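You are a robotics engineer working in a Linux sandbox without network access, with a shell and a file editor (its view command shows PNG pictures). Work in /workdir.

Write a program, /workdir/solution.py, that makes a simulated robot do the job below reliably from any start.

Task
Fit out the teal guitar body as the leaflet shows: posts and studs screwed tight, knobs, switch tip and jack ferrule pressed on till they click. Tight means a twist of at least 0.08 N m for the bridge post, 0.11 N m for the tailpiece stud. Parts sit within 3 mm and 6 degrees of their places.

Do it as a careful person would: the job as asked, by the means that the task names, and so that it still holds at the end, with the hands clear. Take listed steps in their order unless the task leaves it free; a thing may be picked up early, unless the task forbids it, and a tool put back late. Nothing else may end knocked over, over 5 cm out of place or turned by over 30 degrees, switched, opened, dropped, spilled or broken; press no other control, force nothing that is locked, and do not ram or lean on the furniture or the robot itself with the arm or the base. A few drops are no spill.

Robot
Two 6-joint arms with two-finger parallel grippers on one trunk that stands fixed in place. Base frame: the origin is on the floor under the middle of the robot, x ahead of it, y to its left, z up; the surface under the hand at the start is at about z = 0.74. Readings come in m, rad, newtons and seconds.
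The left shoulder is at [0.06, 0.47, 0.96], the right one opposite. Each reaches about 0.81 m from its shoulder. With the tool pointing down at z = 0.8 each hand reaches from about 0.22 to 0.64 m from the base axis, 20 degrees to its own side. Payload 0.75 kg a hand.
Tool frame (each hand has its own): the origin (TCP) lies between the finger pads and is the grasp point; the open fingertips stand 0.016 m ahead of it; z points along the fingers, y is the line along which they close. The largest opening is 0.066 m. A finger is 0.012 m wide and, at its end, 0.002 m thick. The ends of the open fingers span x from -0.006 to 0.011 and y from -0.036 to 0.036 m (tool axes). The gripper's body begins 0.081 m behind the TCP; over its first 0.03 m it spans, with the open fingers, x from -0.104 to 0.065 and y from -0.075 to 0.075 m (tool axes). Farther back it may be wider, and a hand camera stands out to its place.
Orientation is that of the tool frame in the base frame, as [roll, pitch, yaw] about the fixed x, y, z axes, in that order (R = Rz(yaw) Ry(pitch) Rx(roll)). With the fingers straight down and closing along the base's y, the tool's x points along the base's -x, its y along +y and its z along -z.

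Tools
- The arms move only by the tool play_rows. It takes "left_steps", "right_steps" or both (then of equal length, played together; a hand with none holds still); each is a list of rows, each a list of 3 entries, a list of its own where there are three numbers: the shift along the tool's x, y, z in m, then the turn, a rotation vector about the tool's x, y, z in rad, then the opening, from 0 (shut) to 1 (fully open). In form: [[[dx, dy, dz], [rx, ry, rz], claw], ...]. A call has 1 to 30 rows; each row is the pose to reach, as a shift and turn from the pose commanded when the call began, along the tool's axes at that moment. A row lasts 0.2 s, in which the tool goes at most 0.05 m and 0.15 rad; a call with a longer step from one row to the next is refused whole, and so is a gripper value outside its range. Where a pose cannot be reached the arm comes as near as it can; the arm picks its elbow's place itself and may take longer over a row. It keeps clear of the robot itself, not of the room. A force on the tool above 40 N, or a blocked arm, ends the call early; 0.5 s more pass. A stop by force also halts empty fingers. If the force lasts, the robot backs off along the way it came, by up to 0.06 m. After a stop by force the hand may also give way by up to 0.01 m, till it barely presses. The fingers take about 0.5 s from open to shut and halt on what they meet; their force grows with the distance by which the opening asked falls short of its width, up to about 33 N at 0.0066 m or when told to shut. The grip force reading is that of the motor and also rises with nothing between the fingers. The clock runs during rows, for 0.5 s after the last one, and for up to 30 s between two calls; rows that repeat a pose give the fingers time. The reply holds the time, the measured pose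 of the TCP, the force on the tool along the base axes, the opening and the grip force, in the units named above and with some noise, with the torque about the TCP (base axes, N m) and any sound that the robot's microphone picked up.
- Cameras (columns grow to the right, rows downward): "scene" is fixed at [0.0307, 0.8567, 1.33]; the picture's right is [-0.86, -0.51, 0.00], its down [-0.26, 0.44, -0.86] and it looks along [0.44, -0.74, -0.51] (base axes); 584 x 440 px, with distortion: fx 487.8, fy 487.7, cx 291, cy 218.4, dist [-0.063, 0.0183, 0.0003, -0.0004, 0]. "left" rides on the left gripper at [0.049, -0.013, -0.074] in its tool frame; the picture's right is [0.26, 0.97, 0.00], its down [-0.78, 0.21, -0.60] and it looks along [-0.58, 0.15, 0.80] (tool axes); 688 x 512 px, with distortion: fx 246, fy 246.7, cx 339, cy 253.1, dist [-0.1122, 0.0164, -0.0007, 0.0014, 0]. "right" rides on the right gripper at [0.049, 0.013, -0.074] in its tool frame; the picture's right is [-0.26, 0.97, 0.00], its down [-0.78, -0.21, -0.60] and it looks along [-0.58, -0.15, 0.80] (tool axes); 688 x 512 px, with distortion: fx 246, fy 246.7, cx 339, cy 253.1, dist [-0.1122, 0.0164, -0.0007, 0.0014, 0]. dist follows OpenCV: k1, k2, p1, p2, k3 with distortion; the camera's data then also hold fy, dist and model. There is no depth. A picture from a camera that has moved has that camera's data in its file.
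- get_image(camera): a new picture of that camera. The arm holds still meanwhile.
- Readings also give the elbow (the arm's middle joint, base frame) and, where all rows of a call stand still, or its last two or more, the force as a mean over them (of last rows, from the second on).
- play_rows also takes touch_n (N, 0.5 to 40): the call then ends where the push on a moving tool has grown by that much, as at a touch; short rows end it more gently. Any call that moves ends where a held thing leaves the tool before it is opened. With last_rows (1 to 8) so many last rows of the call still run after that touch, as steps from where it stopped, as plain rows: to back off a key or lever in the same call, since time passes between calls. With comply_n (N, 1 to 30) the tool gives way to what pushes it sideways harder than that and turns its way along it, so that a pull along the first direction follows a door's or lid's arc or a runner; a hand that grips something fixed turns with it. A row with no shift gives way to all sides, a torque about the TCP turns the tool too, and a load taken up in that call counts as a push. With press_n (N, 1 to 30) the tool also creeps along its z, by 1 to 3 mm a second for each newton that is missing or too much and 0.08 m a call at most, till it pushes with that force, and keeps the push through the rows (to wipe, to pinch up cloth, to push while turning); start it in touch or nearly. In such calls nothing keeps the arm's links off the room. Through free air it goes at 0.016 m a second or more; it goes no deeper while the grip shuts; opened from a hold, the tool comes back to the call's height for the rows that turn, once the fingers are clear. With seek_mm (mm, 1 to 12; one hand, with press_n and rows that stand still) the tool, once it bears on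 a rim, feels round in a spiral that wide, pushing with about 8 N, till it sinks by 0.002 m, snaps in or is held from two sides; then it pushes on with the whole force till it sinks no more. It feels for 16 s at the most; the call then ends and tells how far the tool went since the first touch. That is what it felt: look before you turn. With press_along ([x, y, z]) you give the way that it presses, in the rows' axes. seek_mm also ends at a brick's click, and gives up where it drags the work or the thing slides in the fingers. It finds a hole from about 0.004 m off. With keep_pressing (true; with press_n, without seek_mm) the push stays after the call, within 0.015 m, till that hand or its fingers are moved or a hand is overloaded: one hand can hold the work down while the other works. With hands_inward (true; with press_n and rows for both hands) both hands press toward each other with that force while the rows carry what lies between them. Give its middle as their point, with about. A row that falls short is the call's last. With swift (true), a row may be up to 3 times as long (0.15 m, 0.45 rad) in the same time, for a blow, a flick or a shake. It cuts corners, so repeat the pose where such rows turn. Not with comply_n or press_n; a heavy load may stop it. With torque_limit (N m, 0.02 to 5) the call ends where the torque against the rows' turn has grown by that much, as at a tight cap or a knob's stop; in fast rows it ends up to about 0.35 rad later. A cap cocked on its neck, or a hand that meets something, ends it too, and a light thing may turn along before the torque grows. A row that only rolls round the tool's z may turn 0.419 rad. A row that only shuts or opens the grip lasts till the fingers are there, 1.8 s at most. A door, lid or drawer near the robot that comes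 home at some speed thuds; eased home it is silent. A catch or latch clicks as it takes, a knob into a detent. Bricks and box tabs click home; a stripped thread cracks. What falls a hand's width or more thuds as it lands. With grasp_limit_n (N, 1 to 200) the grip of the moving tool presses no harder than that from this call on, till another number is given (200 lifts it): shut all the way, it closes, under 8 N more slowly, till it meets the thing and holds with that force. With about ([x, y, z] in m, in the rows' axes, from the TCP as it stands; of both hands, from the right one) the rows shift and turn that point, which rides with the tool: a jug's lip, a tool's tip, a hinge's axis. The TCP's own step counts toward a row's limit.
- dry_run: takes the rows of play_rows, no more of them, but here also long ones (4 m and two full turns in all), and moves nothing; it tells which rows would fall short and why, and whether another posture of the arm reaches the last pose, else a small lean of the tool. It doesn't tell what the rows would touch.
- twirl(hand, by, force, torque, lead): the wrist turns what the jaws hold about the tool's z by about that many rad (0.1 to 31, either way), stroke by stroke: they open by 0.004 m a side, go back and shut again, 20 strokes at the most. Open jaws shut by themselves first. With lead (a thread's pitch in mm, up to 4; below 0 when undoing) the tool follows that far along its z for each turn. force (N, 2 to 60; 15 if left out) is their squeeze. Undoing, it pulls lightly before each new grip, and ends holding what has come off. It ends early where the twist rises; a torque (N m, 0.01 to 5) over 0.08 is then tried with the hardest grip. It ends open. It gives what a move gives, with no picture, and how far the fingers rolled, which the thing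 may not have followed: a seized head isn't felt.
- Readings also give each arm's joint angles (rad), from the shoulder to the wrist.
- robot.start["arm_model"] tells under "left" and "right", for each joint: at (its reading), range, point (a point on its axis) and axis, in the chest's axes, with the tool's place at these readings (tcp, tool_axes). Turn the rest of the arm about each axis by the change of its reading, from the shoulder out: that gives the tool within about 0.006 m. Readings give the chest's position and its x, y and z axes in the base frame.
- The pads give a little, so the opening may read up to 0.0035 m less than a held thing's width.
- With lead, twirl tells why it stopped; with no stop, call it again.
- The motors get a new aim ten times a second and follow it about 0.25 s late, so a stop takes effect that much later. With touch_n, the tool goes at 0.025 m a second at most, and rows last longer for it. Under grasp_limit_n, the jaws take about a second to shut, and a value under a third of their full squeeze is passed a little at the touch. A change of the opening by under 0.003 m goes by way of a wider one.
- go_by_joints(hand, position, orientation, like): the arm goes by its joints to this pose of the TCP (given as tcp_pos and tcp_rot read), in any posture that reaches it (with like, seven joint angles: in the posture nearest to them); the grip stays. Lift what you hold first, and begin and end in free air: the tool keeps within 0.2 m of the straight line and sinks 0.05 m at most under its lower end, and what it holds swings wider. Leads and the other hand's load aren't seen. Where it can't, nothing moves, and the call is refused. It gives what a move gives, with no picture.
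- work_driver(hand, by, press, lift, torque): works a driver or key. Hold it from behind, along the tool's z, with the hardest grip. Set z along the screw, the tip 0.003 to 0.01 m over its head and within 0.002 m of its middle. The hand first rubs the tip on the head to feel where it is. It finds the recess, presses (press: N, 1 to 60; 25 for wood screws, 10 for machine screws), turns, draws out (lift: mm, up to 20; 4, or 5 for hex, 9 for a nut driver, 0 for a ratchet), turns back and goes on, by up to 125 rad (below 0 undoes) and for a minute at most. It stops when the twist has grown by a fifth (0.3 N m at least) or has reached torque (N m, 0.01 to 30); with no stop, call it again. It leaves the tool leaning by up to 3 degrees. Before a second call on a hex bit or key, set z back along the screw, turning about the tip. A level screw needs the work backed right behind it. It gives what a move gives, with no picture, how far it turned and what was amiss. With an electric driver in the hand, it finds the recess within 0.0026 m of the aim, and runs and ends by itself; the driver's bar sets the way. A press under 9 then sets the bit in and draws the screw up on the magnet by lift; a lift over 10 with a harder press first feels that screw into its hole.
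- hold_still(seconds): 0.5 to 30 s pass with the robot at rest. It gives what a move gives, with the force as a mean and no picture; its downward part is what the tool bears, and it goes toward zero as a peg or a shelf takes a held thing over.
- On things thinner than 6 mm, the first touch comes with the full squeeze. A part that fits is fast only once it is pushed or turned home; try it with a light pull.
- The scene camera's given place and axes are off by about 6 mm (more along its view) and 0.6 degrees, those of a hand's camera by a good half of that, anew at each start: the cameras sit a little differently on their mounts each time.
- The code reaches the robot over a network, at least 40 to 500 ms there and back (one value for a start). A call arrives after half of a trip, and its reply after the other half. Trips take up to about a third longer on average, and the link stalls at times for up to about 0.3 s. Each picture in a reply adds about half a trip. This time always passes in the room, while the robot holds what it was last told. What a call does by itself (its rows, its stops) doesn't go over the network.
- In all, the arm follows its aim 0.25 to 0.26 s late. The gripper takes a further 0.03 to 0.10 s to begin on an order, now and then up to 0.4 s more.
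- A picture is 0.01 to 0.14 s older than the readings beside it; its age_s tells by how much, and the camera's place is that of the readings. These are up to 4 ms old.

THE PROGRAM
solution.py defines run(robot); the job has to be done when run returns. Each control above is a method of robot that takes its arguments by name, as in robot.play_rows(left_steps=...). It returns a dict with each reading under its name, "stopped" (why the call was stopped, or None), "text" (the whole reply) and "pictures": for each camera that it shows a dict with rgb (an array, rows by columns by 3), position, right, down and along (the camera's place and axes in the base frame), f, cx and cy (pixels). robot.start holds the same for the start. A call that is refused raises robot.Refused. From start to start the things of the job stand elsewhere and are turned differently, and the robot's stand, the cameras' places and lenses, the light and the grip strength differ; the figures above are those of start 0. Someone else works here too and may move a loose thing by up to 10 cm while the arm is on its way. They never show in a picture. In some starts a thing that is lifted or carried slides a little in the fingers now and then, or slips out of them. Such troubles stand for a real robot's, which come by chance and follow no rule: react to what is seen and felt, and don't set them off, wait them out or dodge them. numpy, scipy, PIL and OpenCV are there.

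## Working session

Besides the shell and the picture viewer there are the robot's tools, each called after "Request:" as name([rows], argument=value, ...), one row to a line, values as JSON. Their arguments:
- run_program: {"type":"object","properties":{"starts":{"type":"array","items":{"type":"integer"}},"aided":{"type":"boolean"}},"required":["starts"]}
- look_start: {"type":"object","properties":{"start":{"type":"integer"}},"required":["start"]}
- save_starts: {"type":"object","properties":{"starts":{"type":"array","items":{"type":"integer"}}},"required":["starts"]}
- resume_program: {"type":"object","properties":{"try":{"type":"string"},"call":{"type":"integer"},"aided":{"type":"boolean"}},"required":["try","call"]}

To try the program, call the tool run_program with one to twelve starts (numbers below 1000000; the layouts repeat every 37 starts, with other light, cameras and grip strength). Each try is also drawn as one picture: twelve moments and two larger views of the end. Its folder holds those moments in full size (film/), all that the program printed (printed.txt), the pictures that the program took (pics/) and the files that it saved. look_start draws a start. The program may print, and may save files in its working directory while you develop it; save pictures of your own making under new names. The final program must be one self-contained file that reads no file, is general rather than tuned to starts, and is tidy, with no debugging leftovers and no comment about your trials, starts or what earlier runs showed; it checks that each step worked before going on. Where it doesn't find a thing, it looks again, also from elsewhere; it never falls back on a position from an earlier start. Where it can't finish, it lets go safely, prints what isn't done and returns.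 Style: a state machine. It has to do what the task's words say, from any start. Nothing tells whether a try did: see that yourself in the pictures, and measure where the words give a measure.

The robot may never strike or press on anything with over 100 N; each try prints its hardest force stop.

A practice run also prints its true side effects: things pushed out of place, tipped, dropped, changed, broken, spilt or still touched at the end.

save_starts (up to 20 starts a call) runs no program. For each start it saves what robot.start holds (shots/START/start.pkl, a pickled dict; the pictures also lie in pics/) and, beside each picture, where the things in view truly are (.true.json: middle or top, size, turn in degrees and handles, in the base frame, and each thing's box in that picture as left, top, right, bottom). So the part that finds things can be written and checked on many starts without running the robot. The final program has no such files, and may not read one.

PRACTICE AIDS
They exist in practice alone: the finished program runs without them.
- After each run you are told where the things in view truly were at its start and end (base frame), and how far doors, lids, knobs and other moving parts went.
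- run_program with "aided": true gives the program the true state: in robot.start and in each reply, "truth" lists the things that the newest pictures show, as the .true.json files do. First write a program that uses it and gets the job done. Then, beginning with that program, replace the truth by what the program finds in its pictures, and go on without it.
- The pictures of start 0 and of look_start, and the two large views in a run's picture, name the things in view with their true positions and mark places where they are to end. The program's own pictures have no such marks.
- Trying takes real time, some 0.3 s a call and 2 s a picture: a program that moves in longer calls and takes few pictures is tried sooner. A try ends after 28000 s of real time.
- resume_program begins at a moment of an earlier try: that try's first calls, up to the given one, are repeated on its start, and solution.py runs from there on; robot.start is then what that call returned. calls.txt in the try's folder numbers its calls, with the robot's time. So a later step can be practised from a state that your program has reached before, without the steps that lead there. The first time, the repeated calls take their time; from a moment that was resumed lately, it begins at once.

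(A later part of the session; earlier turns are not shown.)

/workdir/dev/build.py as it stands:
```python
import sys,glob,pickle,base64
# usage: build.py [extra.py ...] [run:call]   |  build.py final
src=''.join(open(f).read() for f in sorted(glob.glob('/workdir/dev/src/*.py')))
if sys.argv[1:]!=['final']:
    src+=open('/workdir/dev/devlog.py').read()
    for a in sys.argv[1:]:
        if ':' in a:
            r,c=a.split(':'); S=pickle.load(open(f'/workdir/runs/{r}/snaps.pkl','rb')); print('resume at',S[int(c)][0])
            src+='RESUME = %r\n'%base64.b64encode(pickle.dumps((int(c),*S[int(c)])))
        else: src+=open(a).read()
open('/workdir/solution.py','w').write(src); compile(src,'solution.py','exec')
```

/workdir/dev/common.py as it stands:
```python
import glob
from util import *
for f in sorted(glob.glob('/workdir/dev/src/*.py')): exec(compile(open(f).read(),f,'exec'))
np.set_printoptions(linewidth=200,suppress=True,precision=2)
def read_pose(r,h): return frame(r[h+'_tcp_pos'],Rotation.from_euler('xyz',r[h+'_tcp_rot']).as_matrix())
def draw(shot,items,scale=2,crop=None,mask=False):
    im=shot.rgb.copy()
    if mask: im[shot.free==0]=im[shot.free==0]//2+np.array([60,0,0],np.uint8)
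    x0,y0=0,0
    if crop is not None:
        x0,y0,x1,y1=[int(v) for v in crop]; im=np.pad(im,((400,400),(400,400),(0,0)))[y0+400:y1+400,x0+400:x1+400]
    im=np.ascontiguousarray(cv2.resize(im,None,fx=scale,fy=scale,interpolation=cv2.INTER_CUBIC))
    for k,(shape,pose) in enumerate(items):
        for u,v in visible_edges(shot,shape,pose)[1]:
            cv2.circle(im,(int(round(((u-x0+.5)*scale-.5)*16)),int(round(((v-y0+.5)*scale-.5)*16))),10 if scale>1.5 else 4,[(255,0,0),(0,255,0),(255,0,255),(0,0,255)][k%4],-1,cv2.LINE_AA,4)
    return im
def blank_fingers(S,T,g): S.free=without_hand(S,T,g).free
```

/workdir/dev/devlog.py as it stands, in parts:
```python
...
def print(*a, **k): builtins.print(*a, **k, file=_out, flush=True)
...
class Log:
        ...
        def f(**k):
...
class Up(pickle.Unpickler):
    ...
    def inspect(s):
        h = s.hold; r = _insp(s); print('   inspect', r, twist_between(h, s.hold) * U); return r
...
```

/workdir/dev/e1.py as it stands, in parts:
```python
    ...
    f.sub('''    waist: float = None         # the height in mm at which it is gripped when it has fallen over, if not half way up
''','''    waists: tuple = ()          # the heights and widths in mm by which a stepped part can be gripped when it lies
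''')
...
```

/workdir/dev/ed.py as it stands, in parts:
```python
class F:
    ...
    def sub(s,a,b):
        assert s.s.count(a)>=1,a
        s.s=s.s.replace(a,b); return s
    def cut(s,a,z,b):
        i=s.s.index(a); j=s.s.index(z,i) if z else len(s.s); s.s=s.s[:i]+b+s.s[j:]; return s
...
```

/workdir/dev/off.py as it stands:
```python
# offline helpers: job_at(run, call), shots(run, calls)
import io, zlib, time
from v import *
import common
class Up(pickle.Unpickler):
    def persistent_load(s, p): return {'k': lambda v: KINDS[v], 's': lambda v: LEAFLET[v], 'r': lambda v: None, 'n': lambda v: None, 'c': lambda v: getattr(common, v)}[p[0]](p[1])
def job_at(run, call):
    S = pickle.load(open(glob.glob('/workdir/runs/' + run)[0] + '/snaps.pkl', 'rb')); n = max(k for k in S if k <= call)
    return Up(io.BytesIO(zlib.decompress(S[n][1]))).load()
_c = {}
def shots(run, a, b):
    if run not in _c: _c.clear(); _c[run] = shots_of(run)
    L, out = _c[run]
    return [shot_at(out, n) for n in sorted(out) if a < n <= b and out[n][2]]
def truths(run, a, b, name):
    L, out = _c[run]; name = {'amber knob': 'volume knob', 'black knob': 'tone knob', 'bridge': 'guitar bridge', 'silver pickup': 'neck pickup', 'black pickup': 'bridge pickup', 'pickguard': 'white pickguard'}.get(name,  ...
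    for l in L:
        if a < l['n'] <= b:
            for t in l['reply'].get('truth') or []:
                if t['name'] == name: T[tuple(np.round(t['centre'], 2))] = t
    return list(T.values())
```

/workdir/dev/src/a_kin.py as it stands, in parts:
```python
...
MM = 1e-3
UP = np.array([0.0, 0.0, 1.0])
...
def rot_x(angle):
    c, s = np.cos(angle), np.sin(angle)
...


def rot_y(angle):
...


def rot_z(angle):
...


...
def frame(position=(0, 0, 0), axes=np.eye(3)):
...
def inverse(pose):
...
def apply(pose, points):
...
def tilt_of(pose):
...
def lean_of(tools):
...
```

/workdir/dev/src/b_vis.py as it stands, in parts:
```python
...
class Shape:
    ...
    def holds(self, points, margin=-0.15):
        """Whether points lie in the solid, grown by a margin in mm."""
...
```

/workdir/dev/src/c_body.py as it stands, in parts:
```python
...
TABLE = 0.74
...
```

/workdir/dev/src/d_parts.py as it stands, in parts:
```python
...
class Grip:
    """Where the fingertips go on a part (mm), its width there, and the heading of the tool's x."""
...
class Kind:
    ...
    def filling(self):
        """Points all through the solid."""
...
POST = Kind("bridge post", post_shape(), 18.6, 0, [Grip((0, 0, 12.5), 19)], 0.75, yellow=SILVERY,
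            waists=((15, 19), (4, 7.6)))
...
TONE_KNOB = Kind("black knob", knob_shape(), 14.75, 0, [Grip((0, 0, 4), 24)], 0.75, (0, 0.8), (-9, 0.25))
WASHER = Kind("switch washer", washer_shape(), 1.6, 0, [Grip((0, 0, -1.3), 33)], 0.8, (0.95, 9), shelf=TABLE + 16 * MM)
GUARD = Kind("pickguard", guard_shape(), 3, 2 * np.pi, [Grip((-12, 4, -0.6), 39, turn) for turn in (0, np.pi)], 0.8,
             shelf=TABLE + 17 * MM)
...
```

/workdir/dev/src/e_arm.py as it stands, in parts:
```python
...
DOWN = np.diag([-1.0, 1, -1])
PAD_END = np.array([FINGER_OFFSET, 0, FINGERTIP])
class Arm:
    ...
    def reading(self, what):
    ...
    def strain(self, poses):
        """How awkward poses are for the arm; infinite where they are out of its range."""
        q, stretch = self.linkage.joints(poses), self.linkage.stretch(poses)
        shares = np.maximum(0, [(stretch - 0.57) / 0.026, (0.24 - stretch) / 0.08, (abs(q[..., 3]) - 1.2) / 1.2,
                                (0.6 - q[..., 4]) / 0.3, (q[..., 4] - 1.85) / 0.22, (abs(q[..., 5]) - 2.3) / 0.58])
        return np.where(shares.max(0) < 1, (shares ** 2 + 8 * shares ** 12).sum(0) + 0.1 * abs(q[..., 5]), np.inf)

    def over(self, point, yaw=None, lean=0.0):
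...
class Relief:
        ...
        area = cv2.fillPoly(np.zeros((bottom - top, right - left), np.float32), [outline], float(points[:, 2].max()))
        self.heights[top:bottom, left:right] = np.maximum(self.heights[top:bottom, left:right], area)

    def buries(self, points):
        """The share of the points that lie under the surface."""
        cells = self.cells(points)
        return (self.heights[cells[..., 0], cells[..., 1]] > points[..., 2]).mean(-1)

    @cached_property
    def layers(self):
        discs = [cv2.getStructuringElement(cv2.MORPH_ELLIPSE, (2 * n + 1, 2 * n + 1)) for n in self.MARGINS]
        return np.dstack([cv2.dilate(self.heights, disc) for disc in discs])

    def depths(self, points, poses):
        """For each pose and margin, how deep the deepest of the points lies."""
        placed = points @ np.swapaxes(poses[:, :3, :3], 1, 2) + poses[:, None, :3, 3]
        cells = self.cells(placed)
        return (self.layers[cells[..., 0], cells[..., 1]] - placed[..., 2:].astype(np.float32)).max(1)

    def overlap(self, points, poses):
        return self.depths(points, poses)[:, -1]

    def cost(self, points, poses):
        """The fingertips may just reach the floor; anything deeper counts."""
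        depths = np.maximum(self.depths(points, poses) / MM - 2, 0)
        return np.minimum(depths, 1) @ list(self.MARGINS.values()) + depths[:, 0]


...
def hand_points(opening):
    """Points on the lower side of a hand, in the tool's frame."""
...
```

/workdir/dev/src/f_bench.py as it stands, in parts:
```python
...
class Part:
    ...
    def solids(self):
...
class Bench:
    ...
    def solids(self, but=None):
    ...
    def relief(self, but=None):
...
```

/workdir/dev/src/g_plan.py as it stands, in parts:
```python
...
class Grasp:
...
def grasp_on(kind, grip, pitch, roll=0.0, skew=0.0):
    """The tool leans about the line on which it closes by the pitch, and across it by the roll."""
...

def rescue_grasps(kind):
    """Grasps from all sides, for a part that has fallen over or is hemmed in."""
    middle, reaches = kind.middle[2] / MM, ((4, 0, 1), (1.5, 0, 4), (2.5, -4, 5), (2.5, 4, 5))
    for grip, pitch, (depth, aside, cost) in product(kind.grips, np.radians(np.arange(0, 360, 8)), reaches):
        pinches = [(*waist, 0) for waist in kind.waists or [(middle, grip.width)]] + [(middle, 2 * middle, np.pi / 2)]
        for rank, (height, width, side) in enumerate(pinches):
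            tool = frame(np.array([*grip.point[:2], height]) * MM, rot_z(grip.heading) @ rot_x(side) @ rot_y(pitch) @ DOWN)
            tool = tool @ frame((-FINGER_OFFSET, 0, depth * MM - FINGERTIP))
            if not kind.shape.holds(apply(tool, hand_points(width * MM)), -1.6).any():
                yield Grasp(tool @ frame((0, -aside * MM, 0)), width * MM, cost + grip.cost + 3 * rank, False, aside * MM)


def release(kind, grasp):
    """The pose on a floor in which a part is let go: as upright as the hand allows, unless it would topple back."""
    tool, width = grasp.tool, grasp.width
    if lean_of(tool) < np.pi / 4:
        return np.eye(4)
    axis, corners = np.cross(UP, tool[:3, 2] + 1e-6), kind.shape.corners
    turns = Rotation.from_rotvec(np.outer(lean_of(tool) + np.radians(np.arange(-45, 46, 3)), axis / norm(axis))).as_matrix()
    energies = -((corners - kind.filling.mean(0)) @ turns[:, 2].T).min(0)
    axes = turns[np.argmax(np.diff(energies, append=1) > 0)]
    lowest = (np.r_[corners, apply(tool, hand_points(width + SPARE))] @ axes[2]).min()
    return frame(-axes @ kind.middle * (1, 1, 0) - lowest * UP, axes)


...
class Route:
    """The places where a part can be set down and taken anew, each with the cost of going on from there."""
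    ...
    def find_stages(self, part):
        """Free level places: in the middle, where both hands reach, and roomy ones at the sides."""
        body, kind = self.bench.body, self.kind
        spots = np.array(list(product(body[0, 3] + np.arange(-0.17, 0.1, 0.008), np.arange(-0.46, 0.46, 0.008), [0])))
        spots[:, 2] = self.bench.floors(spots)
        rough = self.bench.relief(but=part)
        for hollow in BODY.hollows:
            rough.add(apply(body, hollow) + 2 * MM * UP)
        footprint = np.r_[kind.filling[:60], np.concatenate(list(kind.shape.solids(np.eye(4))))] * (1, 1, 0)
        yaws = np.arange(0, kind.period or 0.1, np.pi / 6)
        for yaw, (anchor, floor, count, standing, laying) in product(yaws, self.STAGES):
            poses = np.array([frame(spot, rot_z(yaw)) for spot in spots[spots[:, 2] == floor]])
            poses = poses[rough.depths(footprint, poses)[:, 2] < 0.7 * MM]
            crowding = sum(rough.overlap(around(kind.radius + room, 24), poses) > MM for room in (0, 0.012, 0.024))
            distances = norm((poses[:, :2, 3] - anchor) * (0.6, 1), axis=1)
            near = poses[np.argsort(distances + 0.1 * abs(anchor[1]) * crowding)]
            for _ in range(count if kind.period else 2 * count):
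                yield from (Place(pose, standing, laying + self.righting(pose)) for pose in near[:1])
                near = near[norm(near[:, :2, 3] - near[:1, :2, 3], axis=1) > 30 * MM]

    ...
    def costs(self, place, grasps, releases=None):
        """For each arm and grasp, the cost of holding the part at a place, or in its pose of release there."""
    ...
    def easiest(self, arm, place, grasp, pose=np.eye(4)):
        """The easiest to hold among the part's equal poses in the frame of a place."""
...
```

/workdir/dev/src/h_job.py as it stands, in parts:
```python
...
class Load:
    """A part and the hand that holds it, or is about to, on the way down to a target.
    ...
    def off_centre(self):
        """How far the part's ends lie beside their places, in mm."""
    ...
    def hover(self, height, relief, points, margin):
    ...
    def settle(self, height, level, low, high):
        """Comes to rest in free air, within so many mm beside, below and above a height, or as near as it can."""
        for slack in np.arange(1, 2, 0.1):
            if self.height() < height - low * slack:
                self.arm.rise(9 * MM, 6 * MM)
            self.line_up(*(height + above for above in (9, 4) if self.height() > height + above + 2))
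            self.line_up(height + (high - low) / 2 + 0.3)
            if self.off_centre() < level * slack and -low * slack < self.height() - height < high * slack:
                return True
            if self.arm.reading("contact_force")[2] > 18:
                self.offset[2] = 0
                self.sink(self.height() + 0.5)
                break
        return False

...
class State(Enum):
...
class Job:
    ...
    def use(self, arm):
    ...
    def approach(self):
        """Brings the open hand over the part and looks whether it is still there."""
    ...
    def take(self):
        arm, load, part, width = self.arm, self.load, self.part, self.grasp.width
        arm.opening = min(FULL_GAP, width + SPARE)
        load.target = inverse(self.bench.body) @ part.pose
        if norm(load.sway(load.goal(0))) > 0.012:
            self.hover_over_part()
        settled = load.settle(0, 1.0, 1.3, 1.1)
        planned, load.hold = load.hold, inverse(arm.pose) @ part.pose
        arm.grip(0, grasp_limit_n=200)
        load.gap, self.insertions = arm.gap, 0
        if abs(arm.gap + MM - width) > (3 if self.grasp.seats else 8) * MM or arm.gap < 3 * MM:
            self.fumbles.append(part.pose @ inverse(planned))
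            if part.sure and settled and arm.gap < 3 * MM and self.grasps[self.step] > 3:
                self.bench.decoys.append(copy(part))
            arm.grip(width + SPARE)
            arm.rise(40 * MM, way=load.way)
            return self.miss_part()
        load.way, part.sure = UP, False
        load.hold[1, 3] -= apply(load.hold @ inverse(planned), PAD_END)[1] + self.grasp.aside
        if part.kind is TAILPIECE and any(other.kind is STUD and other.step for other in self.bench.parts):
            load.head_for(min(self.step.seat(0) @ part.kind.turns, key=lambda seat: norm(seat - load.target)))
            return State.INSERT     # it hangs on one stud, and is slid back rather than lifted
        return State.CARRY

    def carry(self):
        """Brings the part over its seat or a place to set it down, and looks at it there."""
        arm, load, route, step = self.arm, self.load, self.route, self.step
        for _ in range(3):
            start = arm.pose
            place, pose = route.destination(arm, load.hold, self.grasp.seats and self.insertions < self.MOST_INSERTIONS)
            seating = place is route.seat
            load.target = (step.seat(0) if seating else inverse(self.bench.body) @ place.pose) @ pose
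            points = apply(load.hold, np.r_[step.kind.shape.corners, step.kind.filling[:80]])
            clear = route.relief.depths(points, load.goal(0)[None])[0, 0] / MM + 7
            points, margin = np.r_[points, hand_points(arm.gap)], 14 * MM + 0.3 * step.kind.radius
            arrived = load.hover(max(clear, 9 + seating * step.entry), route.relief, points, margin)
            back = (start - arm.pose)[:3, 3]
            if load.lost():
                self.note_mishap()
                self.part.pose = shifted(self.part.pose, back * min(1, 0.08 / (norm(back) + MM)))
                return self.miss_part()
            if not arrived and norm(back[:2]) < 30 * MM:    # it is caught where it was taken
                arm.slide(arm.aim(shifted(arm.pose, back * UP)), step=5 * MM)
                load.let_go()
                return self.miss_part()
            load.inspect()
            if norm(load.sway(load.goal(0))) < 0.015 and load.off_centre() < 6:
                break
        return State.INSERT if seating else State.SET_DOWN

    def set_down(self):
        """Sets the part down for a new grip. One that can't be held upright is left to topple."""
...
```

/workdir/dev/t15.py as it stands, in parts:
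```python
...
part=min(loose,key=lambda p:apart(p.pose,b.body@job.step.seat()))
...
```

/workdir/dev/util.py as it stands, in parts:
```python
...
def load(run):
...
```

View /tmp/a.png

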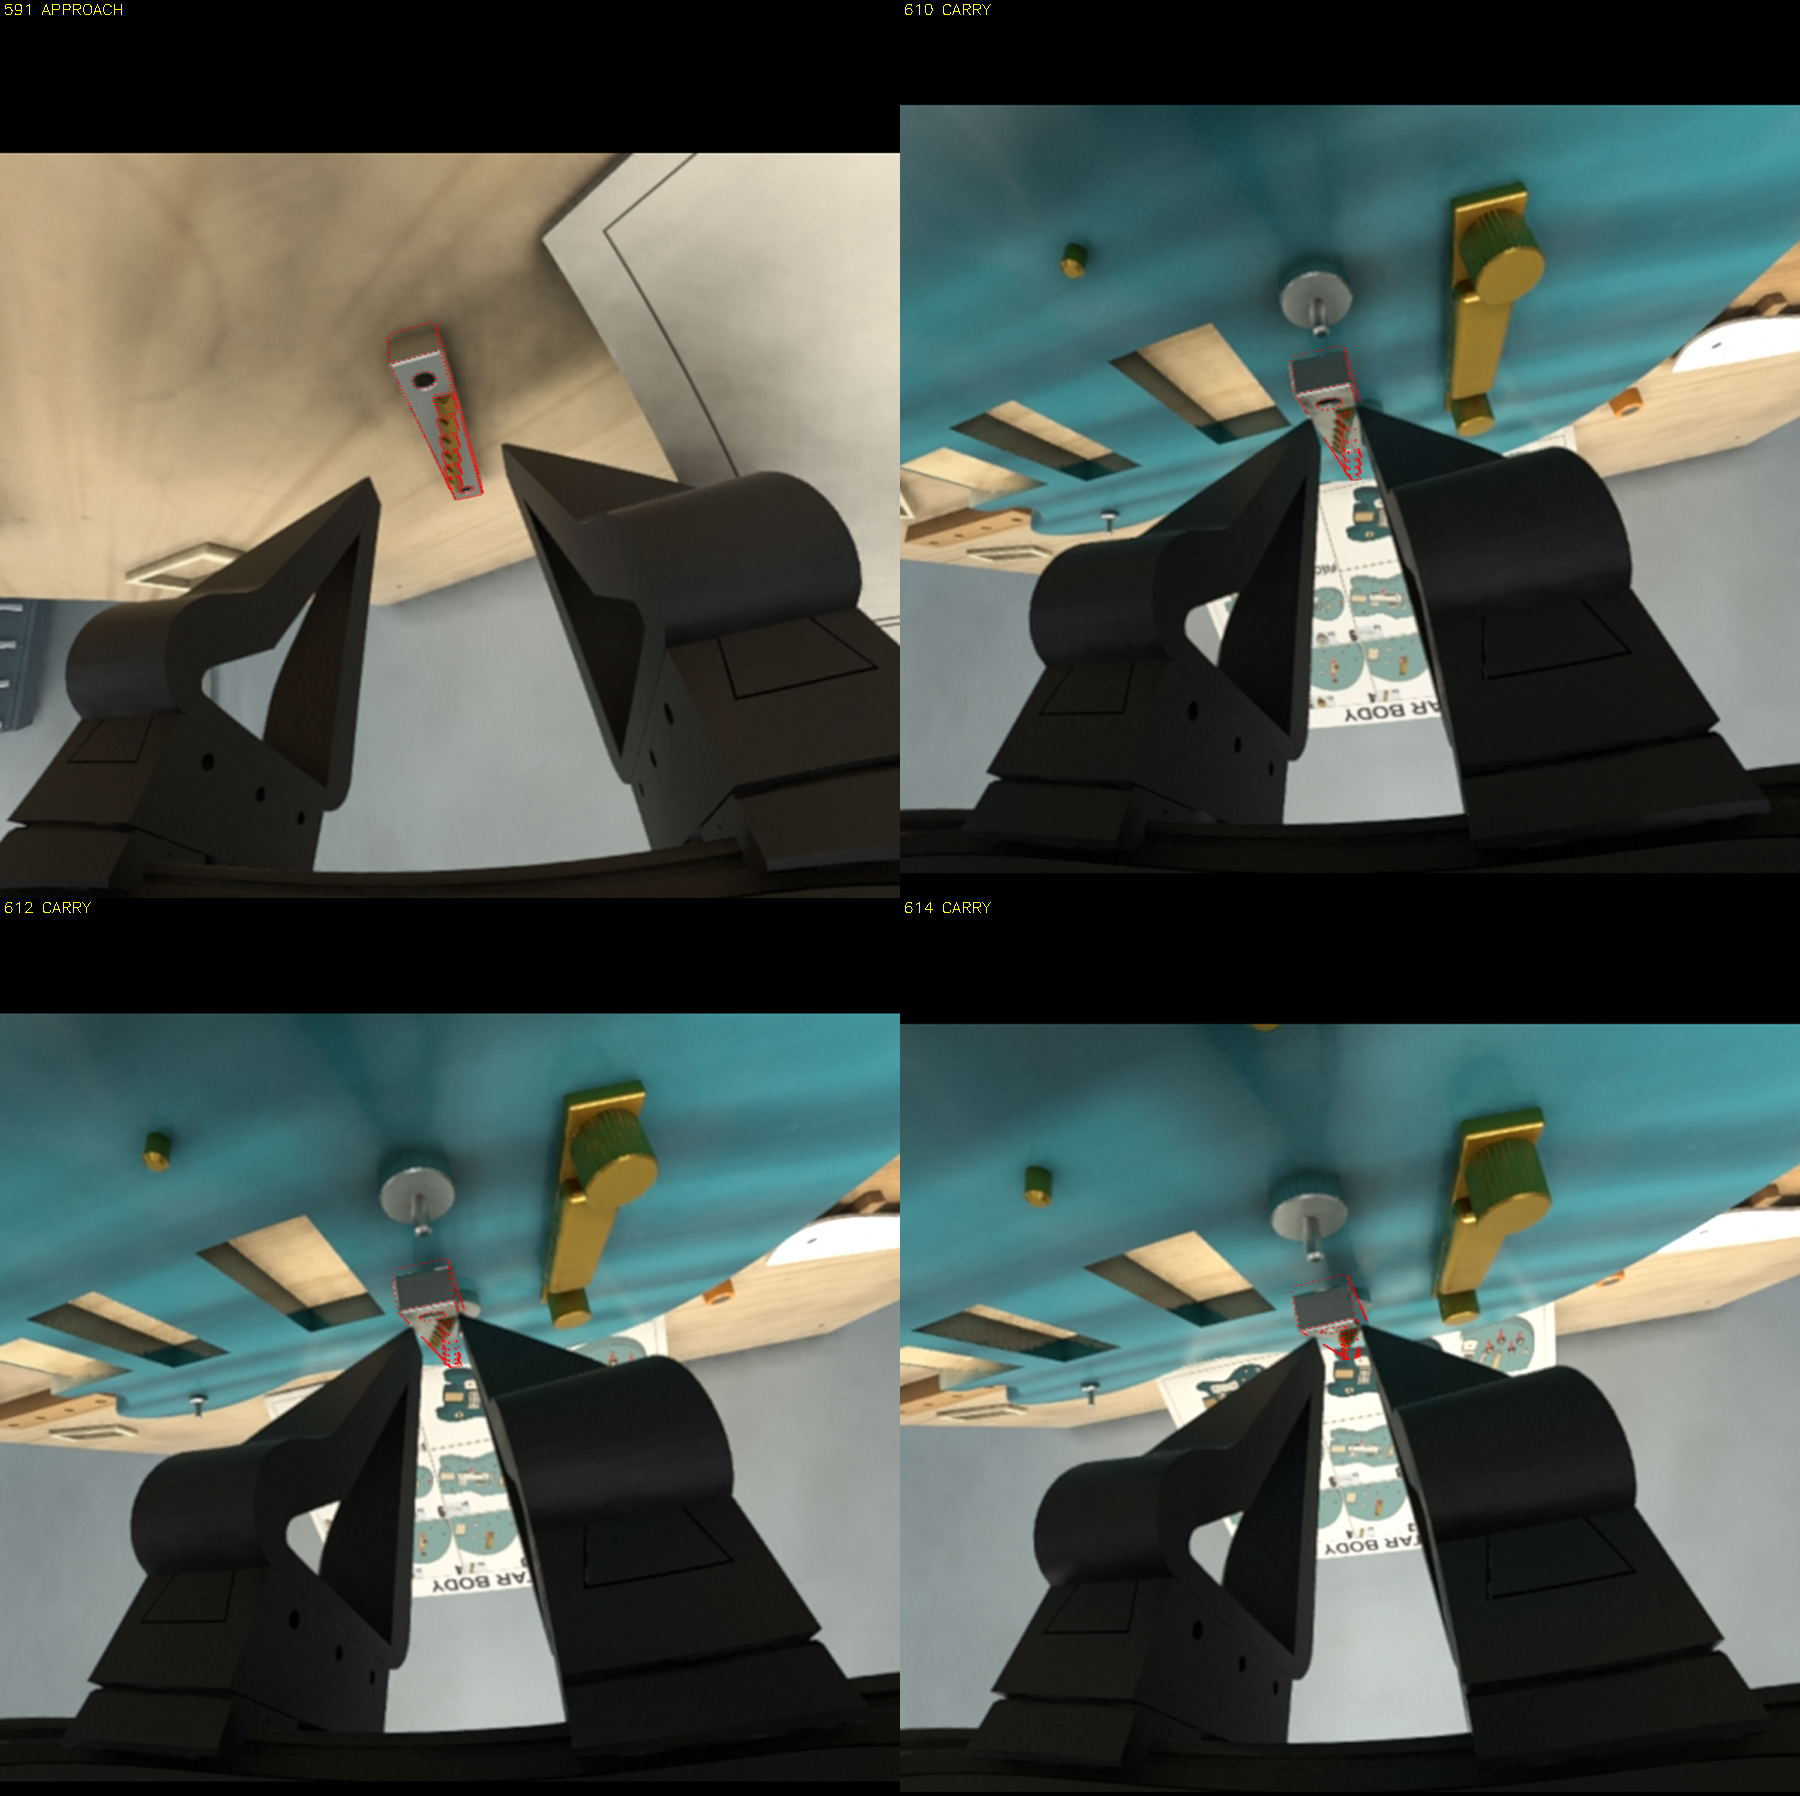

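```bash
cd /workdir/dev; python3 - <<'EOF'
from ed import *
with F('e') as f:
    f.sub('''        return np.where(shares.max(0) < 1, (shares ** 2 + 8 * shares ** 12).sum(0) + 0.1 * abs(q[..., 5]), np.inf)
''','''        costs = (shares ** 2 + 8 * shares ** 12).sum(0) + 0.1 * abs(q[..., 5])
        stooping = np.maximum(0, q[..., 1] - 1.17) / 0.012
        return np.where(shares.max(0) < 1, costs + stooping ** 2, np.inf)
''')
    f.sub("@ list(self.MARGINS.values()) + depths[:, 0]","@ list(self.MARGINS.values()) + 3 * depths[:, 0]")
with F('d') as f:
    f.sub('''    waists: tuple = () ''','''    squeeze: float = 200        # the hardest grip in N; a thin part would spring from a full one
    waists: tuple = () ''')
    f.sub('''    @cached_property
    def turns(self):''','''    @cached_property
    def cloud(self):
        """Points on the edges and within, close enough that no pin fits between them."""
        points = np.r_[self.shape.corners, self.shape.table[:, :3], self.filling]
        return points[np.unique(points // (4 * MM), axis=0, return_index=True)[1]]

    @cached_property
    def turns(self):''')
    f.sub("[Grip((0, 0, -1.3), 33)], 0.8, (0.95, 9), shelf=TABLE + 16 * MM)","[Grip((0, 0, -1.3), 33)], 0.8, (0.95, 9),\n              shelf=TABLE + 16 * MM, squeeze=7.5)")
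with F('g') as f:
    f.sub("        footprint = np.r_[kind.filling[:60], np.concatenate(list(kind.shape.solids(np.eye(4))))] * (1, 1, 0)\n","")
    f.sub("rough.depths(footprint, poses)","rough.depths(kind.cloud * (1, 1, 0), poses)")
    f.cut("def rescue_grasps","def release",'''def rescue_grasps(kind):
    """Grasps from all sides, for a part that has fallen over or is hemmed in."""
    middle = kind.middle[2] / MM
    # How deep the fingertips reach, how far aside and how askew they come down, and what that costs.
    ways = ((4, 0, 0, 1), (1.5, 0, 0, 4), (2.5, -4, 0, 5), (2.5, 4, 0, 5), (2.5, 0, -0.35, 9), (2.5, 0, 0.35, 9))
    for grip, pitch, (depth, aside, skew, cost) in product(kind.grips, np.radians(np.arange(0, 360, 8)), ways):
        pinches = [(*waist, 0) for waist in kind.waists or [(middle, grip.width)]] + [(middle, 2 * middle, np.pi / 2)]
        for rank, (height, width, side) in enumerate(pinches):
            axes = rot_z(grip.heading) @ rot_x(side) @ rot_y(pitch) @ rot_z(skew) @ DOWN
            tool = frame(np.array([*grip.point[:2], height]) * MM, axes) @ frame(depth * MM * UP - PAD_END)
            if not kind.shape.holds(apply(tool, hand_points((width + 12 * abs(skew)) * MM)), -1.6).any():
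                tool = tool @ frame((0, -aside * MM, 0))
                yield Grasp(tool, width * MM, cost + grip.cost + 3 * rank, False, aside * MM)


''')
with F('h') as f:
    f.sub("np.r_[step.kind.shape.corners, step.kind.filling[:80]]","step.kind.cloud")
    f.sub("arm.grip(0, grasp_limit_n=200)\n        load.gap","arm.grip(0, grasp_limit_n=part.kind.squeeze)\n        load.gap")
    f.cut("            if self.off_centre() < level * slack and -low","                self.offset[2] = 0",'''            bearing = self.arm.reading("contact_force")[2]
            highest = high * slack + 1.5 * (bearing > 7)
            if self.off_centre() < level * slack and -low * slack < self.height() - height < highest:
                return True
            if bearing > 16:
''')
    f.sub('"""Comes to rest in free air, within so many mm beside, below and above a height, or as near as it can."""','"""Comes to rest within so many mm beside, below and above a height, or as near as it can."""')
EOF
cat ed.py; time python3 t15.py 023_start18 78 | head -8; python3 t15.py 023_start18 184 | head -8; python3 t15.py 023_start14 587 | head -8
```

```text
class F:
    def __init__(s,n):
        import glob; s.p=glob.glob('/workdir/dev/src/%s*.py'%n)[0] if len(n)==1 else n; s.s=open(s.p).read()
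    def sub(s,a,b):
        assert s.s.count(a)>=1,a
        s.s=s.s.replace(a,b); return s
    def cut(s,a,z,b):
        i=s.s.index(a); j=s.s.index(z,i) if z else len(s.s); s.s=s.s[:i]+b+s.s[j:]; return s
    def __enter__(s): return s
    def __exit__(s,t,*a):
        if t is None: open(s.p,'w').write(s.s)
[(array([ 276.65, -331.9 ,  754.24]), np.float64(0.0)), (array([655.73, -90.75, 750.89]), np.float64(58.73996510406178))] 81.71815514024279
right take 53.4 g 4.0 on 30.6 relLean 96 lean 40 w 19 strain 11.4 str 0.589 [0.47, 1.21, 0.68, 0.54, 0.71, -1.21] [ 3.71  3.71  3.71 20.21] [ 35.  78. -72.] [ 550.61 -141.17  781.29]
right take 52.9 g 5.0 on 30.6 relLean 96 lean 40 w 19 strain 5.9 str 0.586 [0.48, 1.2, 0.71, 0.54, 0.69, -1.22] [ 5.36  5.36  5.36 21.86] [ 35.  78. -72.] [ 547.2  -139.54  779.64]
right take 61.2 g 4.0 on 30.5 relLean 96 lean 40 w 19 strain 6.2 str 0.586 [0.46, 1.2, 0.71, 0.56, 0.69, 1.9] [ 8.04  8.04 21.3  21.3 ] [-35. -78. -72.] [ 549.98 -146.88  776.96]
right take 62.7 g 5.0 on 30.5 relLean 96 lean 40 w 19 strain 2.7 str 0.584 [0.47, 1.19, 0.74, 0.57, 0.67, 1.89] [ 9.69 22.37 22.95 22.95] [-35. -78. -72.] [ 546.57 -145.25  775.31]
right take 61.8 g 7.0 on 30.6 relLean 96 lean 40 w 8 strain 2.6 str 0.584 [0.46, 1.19, 0.74, 0.57, 0.68, -1.26] [9.41 9.41 9.41 9.84] [ 35.  78. -72.] [ 549.26 -150.48  775.59]
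right take 68.2 g 1.0 on 30.6 relLean 96 lean 40 w 19 strain 20.4 str 0.590 [0.47, 1.22, 0.65, 0.53, 0.71, -1.2] [ 5.62  5.62  5.62 22.12] [ 35.  78. -72.] [ 551.46 -139.81  779.38]
right take 62.7 g 8.0 on 29.8 relLean 88 lean 33 w 8 strain 41.9 str 0.595 [0.5, 1.24, 0.58, 0.31, 0.82, -1.01] [ 2.47  2.47 14.4  14.4 ] [ 8.5 11.3 16. ] [640.25 -98.66 737.53]
[(array([ 276.67, -331.96,  754.24]), np.float64(0.0)), (array([643.8 , -89.14, 751.73]), np.float64(58.85071667071391))] 135.41816166883996
right take 74.8 g 5.0 on 8.7 relLean 48 lean 37 w 19 strain 0.3 str 0.578 [0.64, 1.14, 0.8, -0.38, 0.62, 2.15] [10.42 14.88 14.88 24.29] [ 35. -78. -72.] [528.39 -91.09 774.58]
right take 75.2 g 5.0 on 8.7 relLean 48 lean 37 w 19 strain 0.3 str 0.581 [0.65, 1.15, 0.78, -0.39, 0.64, -0.98] [10.57 14.81 14.81 24.44] [-35.  78. -72.] [526.27 -84.21 774.43]
right take 82.7 g 5.0 on 21.4 relLean 56 lean 38 w 19 strain 0.2 str 0.572 [0.6, 1.11, 0.87, -0.12, 0.51, -1.24] [13.07 14.83 14.83 16.6 ] [-14.4  41.  -38. ] [581.18 -96.55 771.93]
right take 84.6 g 5.0 on 21.3 relLean 56 lean 38 w 19 strain 0.3 str 0.571 [0.59, 1.1, 0.88, -0.11, 0.5, 1.88] [13.69 14.56 14.56 16.32] [-35. -78. -72.] [ 556.08 -167.95  771.31]
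right take 91.4 g 0.0 on 4.4 relLean 48 lean 37 w 19 strain 0.2 str 0.578 [0.66, 1.13, 0.81, -0.4, 0.62, -0.96] [16.   16.   16.   22.75] [-14.4  41.  -38. ] [575.52 -88.23 769.  ]
right take 91.7 g 0.0 on 8.7 relLean 48 lean 37 w 19 strain 0.3 str 0.575 [0.64, 1.12, 0.84, -0.4, 0.6, 2.17] [16.07 16.07 16.07 22.47] [ 24.6 -41.  -38. ] [574.64 -85.36 768.93]
right take 95.3 g 0.0 on 3.6 relLean 44 lean 38 w 19 strain 0.4 str 0.583 [0.68, 1.17, 0.74, -0.49, 0.7, -0.88] [17.22 17.22 17.22 22.53] [-14.4  41.  -38. ] [575.34 -84.7  767.78]
real	0m2.203s
user	0m2.027s
sys	0m0.144s
Traceback (most recent call last):
  File "/workdir/dev/t15.py", line 5, in <module>
    part=min(loose,key=lambda p:apart(p.pose,b.body@job.step.seat()))
ValueError: min() iterable argument is empty
```

```bash
cd /workdir/dev; cat > t17.py <<'EOF'
from off import *
for call in (78,184):
    job=job_at('023_start18',call); b=job.bench
    part=[p for p in b.parts if p.kind is POST and tilt_of(p.pose)>.1][0]
    rel=b.relief(but=part); arm=b.arms[1]
    for opening,h in ((0,0.012),(0.03,0.012),(0.03,0.008)):
        T=np.array([frame((*part.middle[:2],TABLE+h),rot_z(d)@rot_y(-l)@rot_z(y-d)@DOWN)@frame(-PAD_END) for d in np.radians(np.arange(-30,100,5)) for l in np.radians(np.arange(20,56,2)) for y in np.radians(np.arange(0,360,10))])
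        s=arm.strain(T); c=s+rel.cost(hand_points(opening),T); 
        for k in np.argsort(c)[:3]: print(call,opening,h,'cost %.1f strain %.1f lean %.0f dir %.0f closing %.0f'%(c[k],s[k],np.degrees(lean_of(T[k])),np.degrees(np.arctan2(T[k,1,2],T[k,0,2])),np.degrees(np.arctan2(T[k,1,1],T[k,0,1]))),rel.depths(hand_points(opening),T[k:k+1])/MM)
EOF
python3 t17.py
```

```text
78 0 0.012 cost 2.9 strain 0.8 lean 44 dir 60 closing 157 [[ 0.59 23.73 23.73 23.73]]
78 0 0.012 cost 5.1 strain 4.9 lean 36 dir 50 closing 165 [[ 0.71  0.71  0.71 11.35]]
78 0 0.012 cost 5.6 strain 3.5 lean 34 dir 40 closing 165 [[1.53 6.84 6.84 6.84]]
78 0.03 0.012 cost 2.9 strain 0.8 lean 44 dir 60 closing 157 [[ 0.59 23.73 23.73 23.73]]
78 0.03 0.012 cost 5.1 strain 4.9 lean 36 dir 50 closing 165 [[ 0.71  0.71  0.71 12.05]]
78 0.03 0.012 cost 5.6 strain 3.5 lean 34 dir 40 closing 165 [[ 1.53  6.84  6.84 11.96]]
78 0.03 0.008 cost 34.1 strain 33.9 lean 36 dir 55 closing 166 [[ 1.91  1.91  1.91 15.28]]
78 0.03 0.008 cost 38.0 strain 37.9 lean 34 dir 50 closing 166 [[ 1.06  1.06  1.06 11.65]]
78 0.03 0.008 cost 40.8 strain 40.2 lean 32 dir 40 closing 165 [[ 1.69  1.69  7.22 13.7 ]]
184 0 0.012 cost 0.4 strain 0.4 lean 32 dir 35 closing 29 [[1.33 1.33 1.33 1.33]]
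184 0 0.012 cost 0.4 strain 0.4 lean 32 dir 35 closing -139 [[1.33 1.33 1.33 1.76]]
184 0 0.012 cost 0.4 strain 0.4 lean 32 dir 35 closing -151 [[1. 1. 1. 1.]]
184 0.03 0.012 cost 0.5 strain 0.5 lean 32 dir 40 closing 85 [[1.3 1.3 1.3 1.3]]
184 0.03 0.012 cost 0.5 strain 0.5 lean 32 dir 40 closing 139 [[1.99 1.99 1.99 1.99]]
184 0.03 0.012 cost 0.6 strain 0.5 lean 32 dir 30 closing 111 [[1.99 1.99 1.99 2.75]]
184 0.03 0.008 cost 6.6 strain 4.5 lean 30 dir 45 closing -32 [[ 1.51  4.23 19.86 19.86]]
184 0.03 0.008 cost 13.7 strain 13.7 lean 30 dir 40 closing 84 [[1.82 1.82 1.82 1.82]]
184 0.03 0.008 cost 14.4 strain 10.2 lean 32 dir 55 closing -85 [[ 2.11  2.11 13.66 13.66]]
```

```bash
cd /workdir/dev; python3 - <<'EOF'
from ed import *
with F('g') as f:
    f.sub("    ways = ((4, 0, 0, 1), (1.5, 0, 0, 4), (2.5, -4, 0, 5), (2.5, 4, 0, 5), (2.5, 0, -0.35, 9), (2.5, 0, 0.35, 9))\n",
    "    ways = ((4, 0, 0, 1), (1.5, 0, 0, 4), (2.5, -4, 0, 5), (2.5, 4, 0, 5),\n            (-1, 0, 0, 14), (-1, 0, -0.4, 16), (-1, 0, 0.4, 16))\n")
EOF
python3 t15.py 023_start18 78 | head -8; python3 t15.py 023_start18 184 | head -8; python3 t15.py 023_start18 494 | head -5
```

```text
[(array([ 276.65, -331.9 ,  754.24]), np.float64(0.0)), (array([655.73, -90.75, 750.89]), np.float64(58.73996510406178))] 81.71815514024279
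right take 10.3 g 14.0 on 30.6 relLean 96 lean 40 w 19 strain 5.2 str 0.587 [0.47, 1.2, 0.7, 0.54, 0.7, -1.22] [ 1.79  1.79  1.79 18.29] [ 35.  78. -72.] [ 549.76 -142.53  783.21]
right take 53.4 g 4.0 on 30.6 relLean 96 lean 40 w 19 strain 11.4 str 0.589 [0.47, 1.21, 0.68, 0.54, 0.71, -1.21] [ 3.71  3.71  3.71 20.21] [ 35.  78. -72.] [ 550.61 -141.17  781.29]
right take 52.9 g 5.0 on 30.6 relLean 96 lean 40 w 19 strain 5.9 str 0.586 [0.48, 1.2, 0.71, 0.54, 0.69, -1.22] [ 5.36  5.36  5.36 21.86] [ 35.  78. -72.] [ 547.2  -139.54  779.64]
right take 61.2 g 4.0 on 30.5 relLean 96 lean 40 w 19 strain 6.2 str 0.586 [0.46, 1.2, 0.71, 0.56, 0.69, 1.9] [ 8.04  8.04 21.3  21.3 ] [-35. -78. -72.] [ 549.98 -146.88  776.96]
right take 51.5 g 14.0 on 30.5 relLean 96 lean 40 w 19 strain 2.2 str 0.584 [0.46, 1.19, 0.73, 0.56, 0.68, 1.89] [ 6.13 19.38 19.38 19.38] [-35. -78. -72.] [ 549.13 -148.25  778.87]
right take 49.4 g 17.0 on 29.8 relLean 88 lean 33 w 8 strain 45.4 str 0.596 [0.49, 1.24, 0.56, 0.31, 0.83, -1.01] [-1.36 -1.36 -1.36 10.56] [ 8.5 11.3 16. ] [ 642.86 -101.25  741.36]
right take 62.7 g 5.0 on 30.5 relLean 96 lean 40 w 19 strain 2.7 str 0.584 [0.47, 1.19, 0.74, 0.57, 0.67, 1.89] [ 9.69 22.37 22.95 22.95] [-35. -78. -72.] [ 546.57 -145.25  775.31]
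[(array([ 276.67, -331.96,  754.24]), np.float64(0.0)), (array([643.8 , -89.14, 751.73]), np.float64(58.85071667071391))] 135.41816166883996
right take 74.8 g 5.0 on 8.7 relLean 48 lean 37 w 19 strain 0.3 str 0.578 [0.64, 1.14, 0.8, -0.38, 0.62, 2.15] [10.42 14.88 14.88 24.29] [ 35. -78. -72.] [528.39 -91.09 774.58]
right take 75.2 g 5.0 on 8.7 relLean 48 lean 37 w 19 strain 0.3 str 0.581 [0.65, 1.15, 0.78, -0.39, 0.64, -0.98] [10.57 14.81 14.81 24.44] [-35.  78. -72.] [526.27 -84.21 774.43]
right take 82.7 g 5.0 on 21.4 relLean 56 lean 38 w 19 strain 0.2 str 0.572 [0.6, 1.11, 0.87, -0.12, 0.51, -1.24] [13.07 14.83 14.83 16.6 ] [-14.4  41.  -38. ] [581.18 -96.55 771.93]
right take 84.6 g 5.0 on 21.3 relLean 56 lean 38 w 19 strain 0.3 str 0.571 [0.59, 1.1, 0.88, -0.11, 0.5, 1.88] [13.69 14.56 14.56 16.32] [-35. -78. -72.] [ 556.08 -167.95  771.31]
right take 91.4 g 0.0 on 4.4 relLean 48 lean 37 w 19 strain 0.2 str 0.578 [0.66, 1.13, 0.81, -0.4, 0.62, -0.96] [16.   16.   16.   22.75] [-14.4  41.  -38. ] [575.52 -88.23 769.  ]
right take 91.7 g 0.0 on 8.7 relLean 48 lean 37 w 19 strain 0.3 str 0.575 [0.64, 1.12, 0.84, -0.4, 0.6, 2.17] [16.07 16.07 16.07 22.47] [ 24.6 -41.  -38. ] [574.64 -85.36 768.93]
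right take 95.3 g 0.0 on 3.6 relLean 44 lean 38 w 19 strain 0.4 str 0.583 [0.68, 1.17, 0.74, -0.49, 0.7, -0.88] [17.22 17.22 17.22 22.53] [-14.4  41.  -38. ] [575.34 -84.7  767.78]
[(array([ 276.77, -331.87,  754.24]), np.float64(0.0)), (array([665.52, -91.49, 751.44]), np.float64(56.22179203240881))] 12.183029686013606
right take 48.3 g 11.0 on 38.3 relLean 90 lean 41 w 29 strain 20.8 str 0.590 [0.47, 1.22, 0.66, 0.49, 0.65, 1.39] [ 2.3  11.56 11.56 31.83] [-2.19 23.68 12.33] [689.97 -92.09 765.68]
right take 48.3 g 11.0 on 38.3 relLean 90 lean 41 w 29 strain 20.8 str 0.590 [0.47, 1.22, 0.66, 0.49, 0.65, 1.39] [ 2.3  11.56 11.56 31.83] [-2.19 23.68 12.33] [689.97 -92.09 765.68]
right take 48.3 g 11.0 on 38.3 relLean 90 lean 41 w 29 strain 20.8 str 0.590 [0.47, 1.22, 0.66, 0.49, 0.65, 1.39] [ 2.3  11.56 11.56 31.83] [-2.19 23.68 12.33] [689.97 -92.09 765.68]
right take 46.2 g 14.0 on 29.8 relLean 88 lean 35 w 19 strain 42.0 str 0.596 [0.53, 1.24, 0.56, 0.13, 0.74, 0.17] [-6.26 -6.26  0.73  6.14] [  8.5 -17.   16. ] [ 667.24 -108.23  746.26]
```

```bash
cd /workdir/dev; python3 - <<'EOF'
from ed import *
with F('g') as f:
    f.cut("def rescue_grasps","def release",'''def rescue_grasps(kind):
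    """Grasps from all sides, for a part that has fallen over or is hemmed in."""
    middle = kind.middle[2] / MM
    # How many mm deep and aside the fingertips come down, their turn about the part's axis, and what that costs.
    ways = ((4, 0, 0, 1), (1.5, 0, 0, 4), (2.5, -4, 0, 5), (2.5, 4, 0, 5),
            (-1, 0, 0, 14), (-1, 0, -0.09, 15), (-1, 0, 0.09, 15))
    for grip, pitch, (depth, aside, turn, cost) in product(kind.grips, np.radians(np.arange(0, 360, 8)), ways):
        pinches = [(*waist, 0) for waist in kind.waists or [(middle, grip.width)]] + [(middle, 2 * middle, np.pi / 2)]
        for rank, (height, width, side) in enumerate(pinches):
            axes = rot_z(grip.heading + turn) @ rot_x(side) @ rot_y(pitch) @ DOWN
            tool = frame(np.array([*grip.point[:2], height]) * MM, axes) @ frame(depth * MM * UP - PAD_END)
            if (depth > 0 or not rank) and not kind.shape.holds(apply(tool, hand_points(width * MM)), -1.6).any():
                tool = tool @ frame((0, -aside * MM, 0))
                yield Grasp(tool, width * MM, cost + grip.cost + 3 * rank, False, aside * MM)


''')
EOF
python3 t15.py 023_start18 78 | head -4; python3 t15.py 023_start18 184 | head -4; python3 t15.py 023_start18 494 | head -4;  python3 t15.py 023_start18 135 | head -4
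```

```text
[(array([ 276.65, -331.9 ,  754.24]), np.float64(0.0)), (array([655.73, -90.75, 750.89]), np.float64(58.73996510406178))] 81.71815514024279
right take 10.3 g 14.0 on 30.6 relLean 96 lean 40 w 19 strain 5.2 str 0.587 [0.47, 1.2, 0.7, 0.54, 0.7, -1.22] [ 1.79  1.79  1.79 18.29] [ 35.  78. -72.] [ 549.76 -142.53  783.21]
right take 53.4 g 4.0 on 30.6 relLean 96 lean 40 w 19 strain 11.4 str 0.589 [0.47, 1.21, 0.68, 0.54, 0.71, -1.21] [ 3.71  3.71  3.71 20.21] [ 35.  78. -72.] [ 550.61 -141.17  781.29]
right take 52.9 g 5.0 on 30.6 relLean 96 lean 40 w 19 strain 5.9 str 0.586 [0.48, 1.2, 0.71, 0.54, 0.69, -1.22] [ 5.36  5.36  5.36 21.86] [ 35.  78. -72.] [ 547.2  -139.54  779.64]
[(array([ 276.67, -331.96,  754.24]), np.float64(0.0)), (array([643.8 , -89.14, 751.73]), np.float64(58.85071667071391))] 135.41816166883996
right take 42.9 g 15.0 on 29.0 relLean 64 lean 31 w 19 strain 1.1 str 0.589 [0.53, 1.18, 0.68, 0.2, 0.77, 1.5] [ 2.86  2.86  5.95 11.7 ] [ 24.6 -41.  -38. ] [ 580.95 -106.79  782.14]
right take 48.5 g 15.0 on 29.0 relLean 64 lean 31 w 19 strain 0.9 str 0.589 [0.54, 1.17, 0.68, 0.19, 0.77, -1.62] [ 3.34  3.34  6.42 12.06] [-14.4  41.  -38. ] [ 582.46 -109.34  781.66]
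right take 54.7 g 15.0 on 21.6 relLean 56 lean 30 w 19 strain 3.0 str 0.591 [0.59, 1.19, 0.64, -0.04, 0.8, -1.41] [ 4.75  5.49  5.49 13.27] [-14.4  41.  -38. ] [ 579.8  -101.85  780.25]
[(array([ 276.77, -331.87,  754.24]), np.float64(0.0)), (array([665.52, -91.49, 751.44]), np.float64(56.22179203240881))] 12.183029686013606
right take 34.7 g 15.0 on 30.1 relLean 88 lean 37 w 19 strain 28.3 str 0.594 [0.5, 1.23, 0.6, 0.3, 0.71, 0.01] [-5.03 -5.03  4.79  7.37] [  8.5 -17.   16. ] [ 667.97 -107.7   745.03]
right take 48.3 g 11.0 on 38.3 relLean 90 lean 41 w 29 strain 20.8 str 0.590 [0.47, 1.22, 0.66, 0.49, 0.65, 1.39] [ 2.3  11.56 11.56 31.83] [-2.19 23.68 12.33] [689.97 -92.09 765.68]
right take 48.3 g 11.0 on 38.3 relLean 90 lean 41 w 29 strain 20.8 str 0.590 [0.47, 1.22, 0.66, 0.49, 0.65, 1.39] [ 2.3  11.56 11.56 31.83] [-2.19 23.68 12.33] [689.97 -92.09 765.68]
[(array([ 276.43, -331.96,  754.24]), np.float64(0.0)), (array([657.08, -82.32, 750.63]), np.float64(60.07992172989811))] 54.46205421018733
right take 67.6 g 15.0 on 30.9 relLean 96 lean 37 w 19 strain 0.7 str 0.586 [0.56, 1.18, 0.71, 0.11, 0.61, -0.43] [12.46 12.46 12.46 12.46] [ 68.  35. -64.] [ 563.09 -132.86  772.54]
right take 75.0 g 8.0 on 30.5 relLean 96 lean 36 w 8 strain 5.9 str 0.586 [0.5, 1.2, 0.71, 0.41, 0.7, 2.45] [13.57 35.86 35.86 35.86] [-70. -40. -72.] [ 552.16 -153.5   771.43]
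right take 70.6 g 15.0 on 30.8 relLean 96 lean 36 w 19 strain 14.0 str 0.591 [0.53, 1.21, 0.63, 0.25, 0.69, -0.54] [9.32 9.32 9.32 9.32] [ 68.  35. -64.] [ 566.6  -137.59  775.68]
```

```bash
cd /workdir/dev; cat > y22.py <<'EOF'

# ---- experiment: washer grasps
def resumed(job):
    arm = job.bench.arms[1]; job.use(arm); part = job.part
    for squeeze, pitch in [(s, p) for s in (7.5, 5, 12) for p in (0, 12, -12, 20, -20, 4)]:
        if part not in job.bench.parts: job.bench.parts.append(part)
        job.route = route = Route(job.bench, part, job.step); WASHER.squeeze = squeeze
        g = grasp_on(WASHER, WASHER.grips[0], np.radians(pitch)); job.grasp = replace(g, tool=route.easiest(arm, route.start, g) @ g.tool)
        job.load = load = Load(job.bench, arm, part, inverse(job.grasp.tool)); part.sure = True; P = part.pose
        print('EXP', squeeze, pitch)
        if job.approach() is not State.TAKE: break
        if job.take() is not State.CARRY: continue
        load.hover(25, route.relief, hand_points(arm.gap), 5 * MM); load.inspect()
        job.set_down()
    raise SystemError
EOF
python3 build.py y22.py 023_start17:688
```

```text
resume at PLAN
```

Request:
resume_program(try="023_start17", call=688, aided=true)

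```text
start 17: the program ran to its end; ended at 1481 s after 136 calls; force stops 0; side effects: none; picture: runs/024_start17/film.png
truly, at the start (base frame, m): neck pickup middle [0.422, -0.283, 0.752], turned -148.0 degrees; pickup ring middle [0.698, -0.342, 0.744], turned 36.0 degrees; bridge pickup middle [0.468, -0.384, 0.752], turned -36.0 degrees; pickup ring middle [0.612, -0.47, 0.744], turned -109.0 degrees; guitar bridge middle [0.33, -0.413, 0.746], turned 100.0 degrees; tailpiece middle [0.321, -0.252, 0.746], turned 77.0 degrees; white pickguard middle [0.572, 0.354, 0.758], turned -95.0 degrees; switch washer middle [0.501, 0.415, 0.757], turned -95.0 degrees; bridge post middle [0.709, -0.274, 0.754], turned -52.0 degrees; tailpiece stud middle [0.421, -0.486, 0.755], turned 16.0 degrees; bridge post middle [0.703, -0.221, 0.754], turned 3.0 degrees; tailpiece stud middle [0.524, -0.464, 0.755], turned -73.0 degrees; volume knob middle [0.369, 0.312, 0.747], turned -59.0 degrees; volume knob middle [0.319, 0.405, 0.747], turned 39.0 degrees; tone knob middle [0.425, 0.482, 0.747], turned -105.0 degrees; tone knob middle [0.421, 0.297, 0.747], turned -143.0 degrees
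truly, at the end (base frame, m): neck pickup middle [0.462, -0.059, 0.782], turned -90.0 degrees; pickup ring middle [0.463, 0.027, 0.788], turned 90.0 degrees; bridge pickup middle [0.462, 0.027, 0.782], turned 90.0 degrees; pickup ring middle [0.463, -0.058, 0.788], turned -89.0 degrees; guitar bridge middle [0.461, 0.08, 0.798], turned -90.0 degrees; tailpiece middle [0.461, 0.128, 0.79], turned -90.0 degrees; white pickguard middle [0.39, -0.026, 0.785], turned -90.0 degrees; switch washer middle [0.349, 0.056, 0.785], turned -110.0 degrees; bridge post middle [0.425, 0.079, 0.788], turned 7.0 degrees; tailpiece stud middle [0.42, 0.127, 0.788], turned 107.0 degrees; bridge post middle [0.499, 0.08, 0.788], turned 33.0 degrees; tailpiece stud middle [0.502, 0.128, 0.788], turned 20.0 degrees; volume knob middle [0.369, 0.312, 0.747], turned -59.0 degrees; volume knob middle [0.319, 0.405, 0.747], turned 39.0 degrees; tone knob middle [0.425, 0.482, 0.747], turned -105.0 degrees; tone knob middle [0.421, 0.297, 0.747], turned -143.0 degrees
Traceback (most recent call last):
  File "solution.py", line 2340, in run
    job.bench.readings.update({k: v for k, v in robot.start.items() if k != 'pictures'}); resumed(job)
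                                                                                          ~~~~~~~^^^^^
  File "solution.py", line 2367, in resumed
    raise SystemError
SystemError

calls 824 pics 14 sim 1481 wall 241 cpu 11 mem 182 left [12, 13, 14, 15, 16, 17]
```

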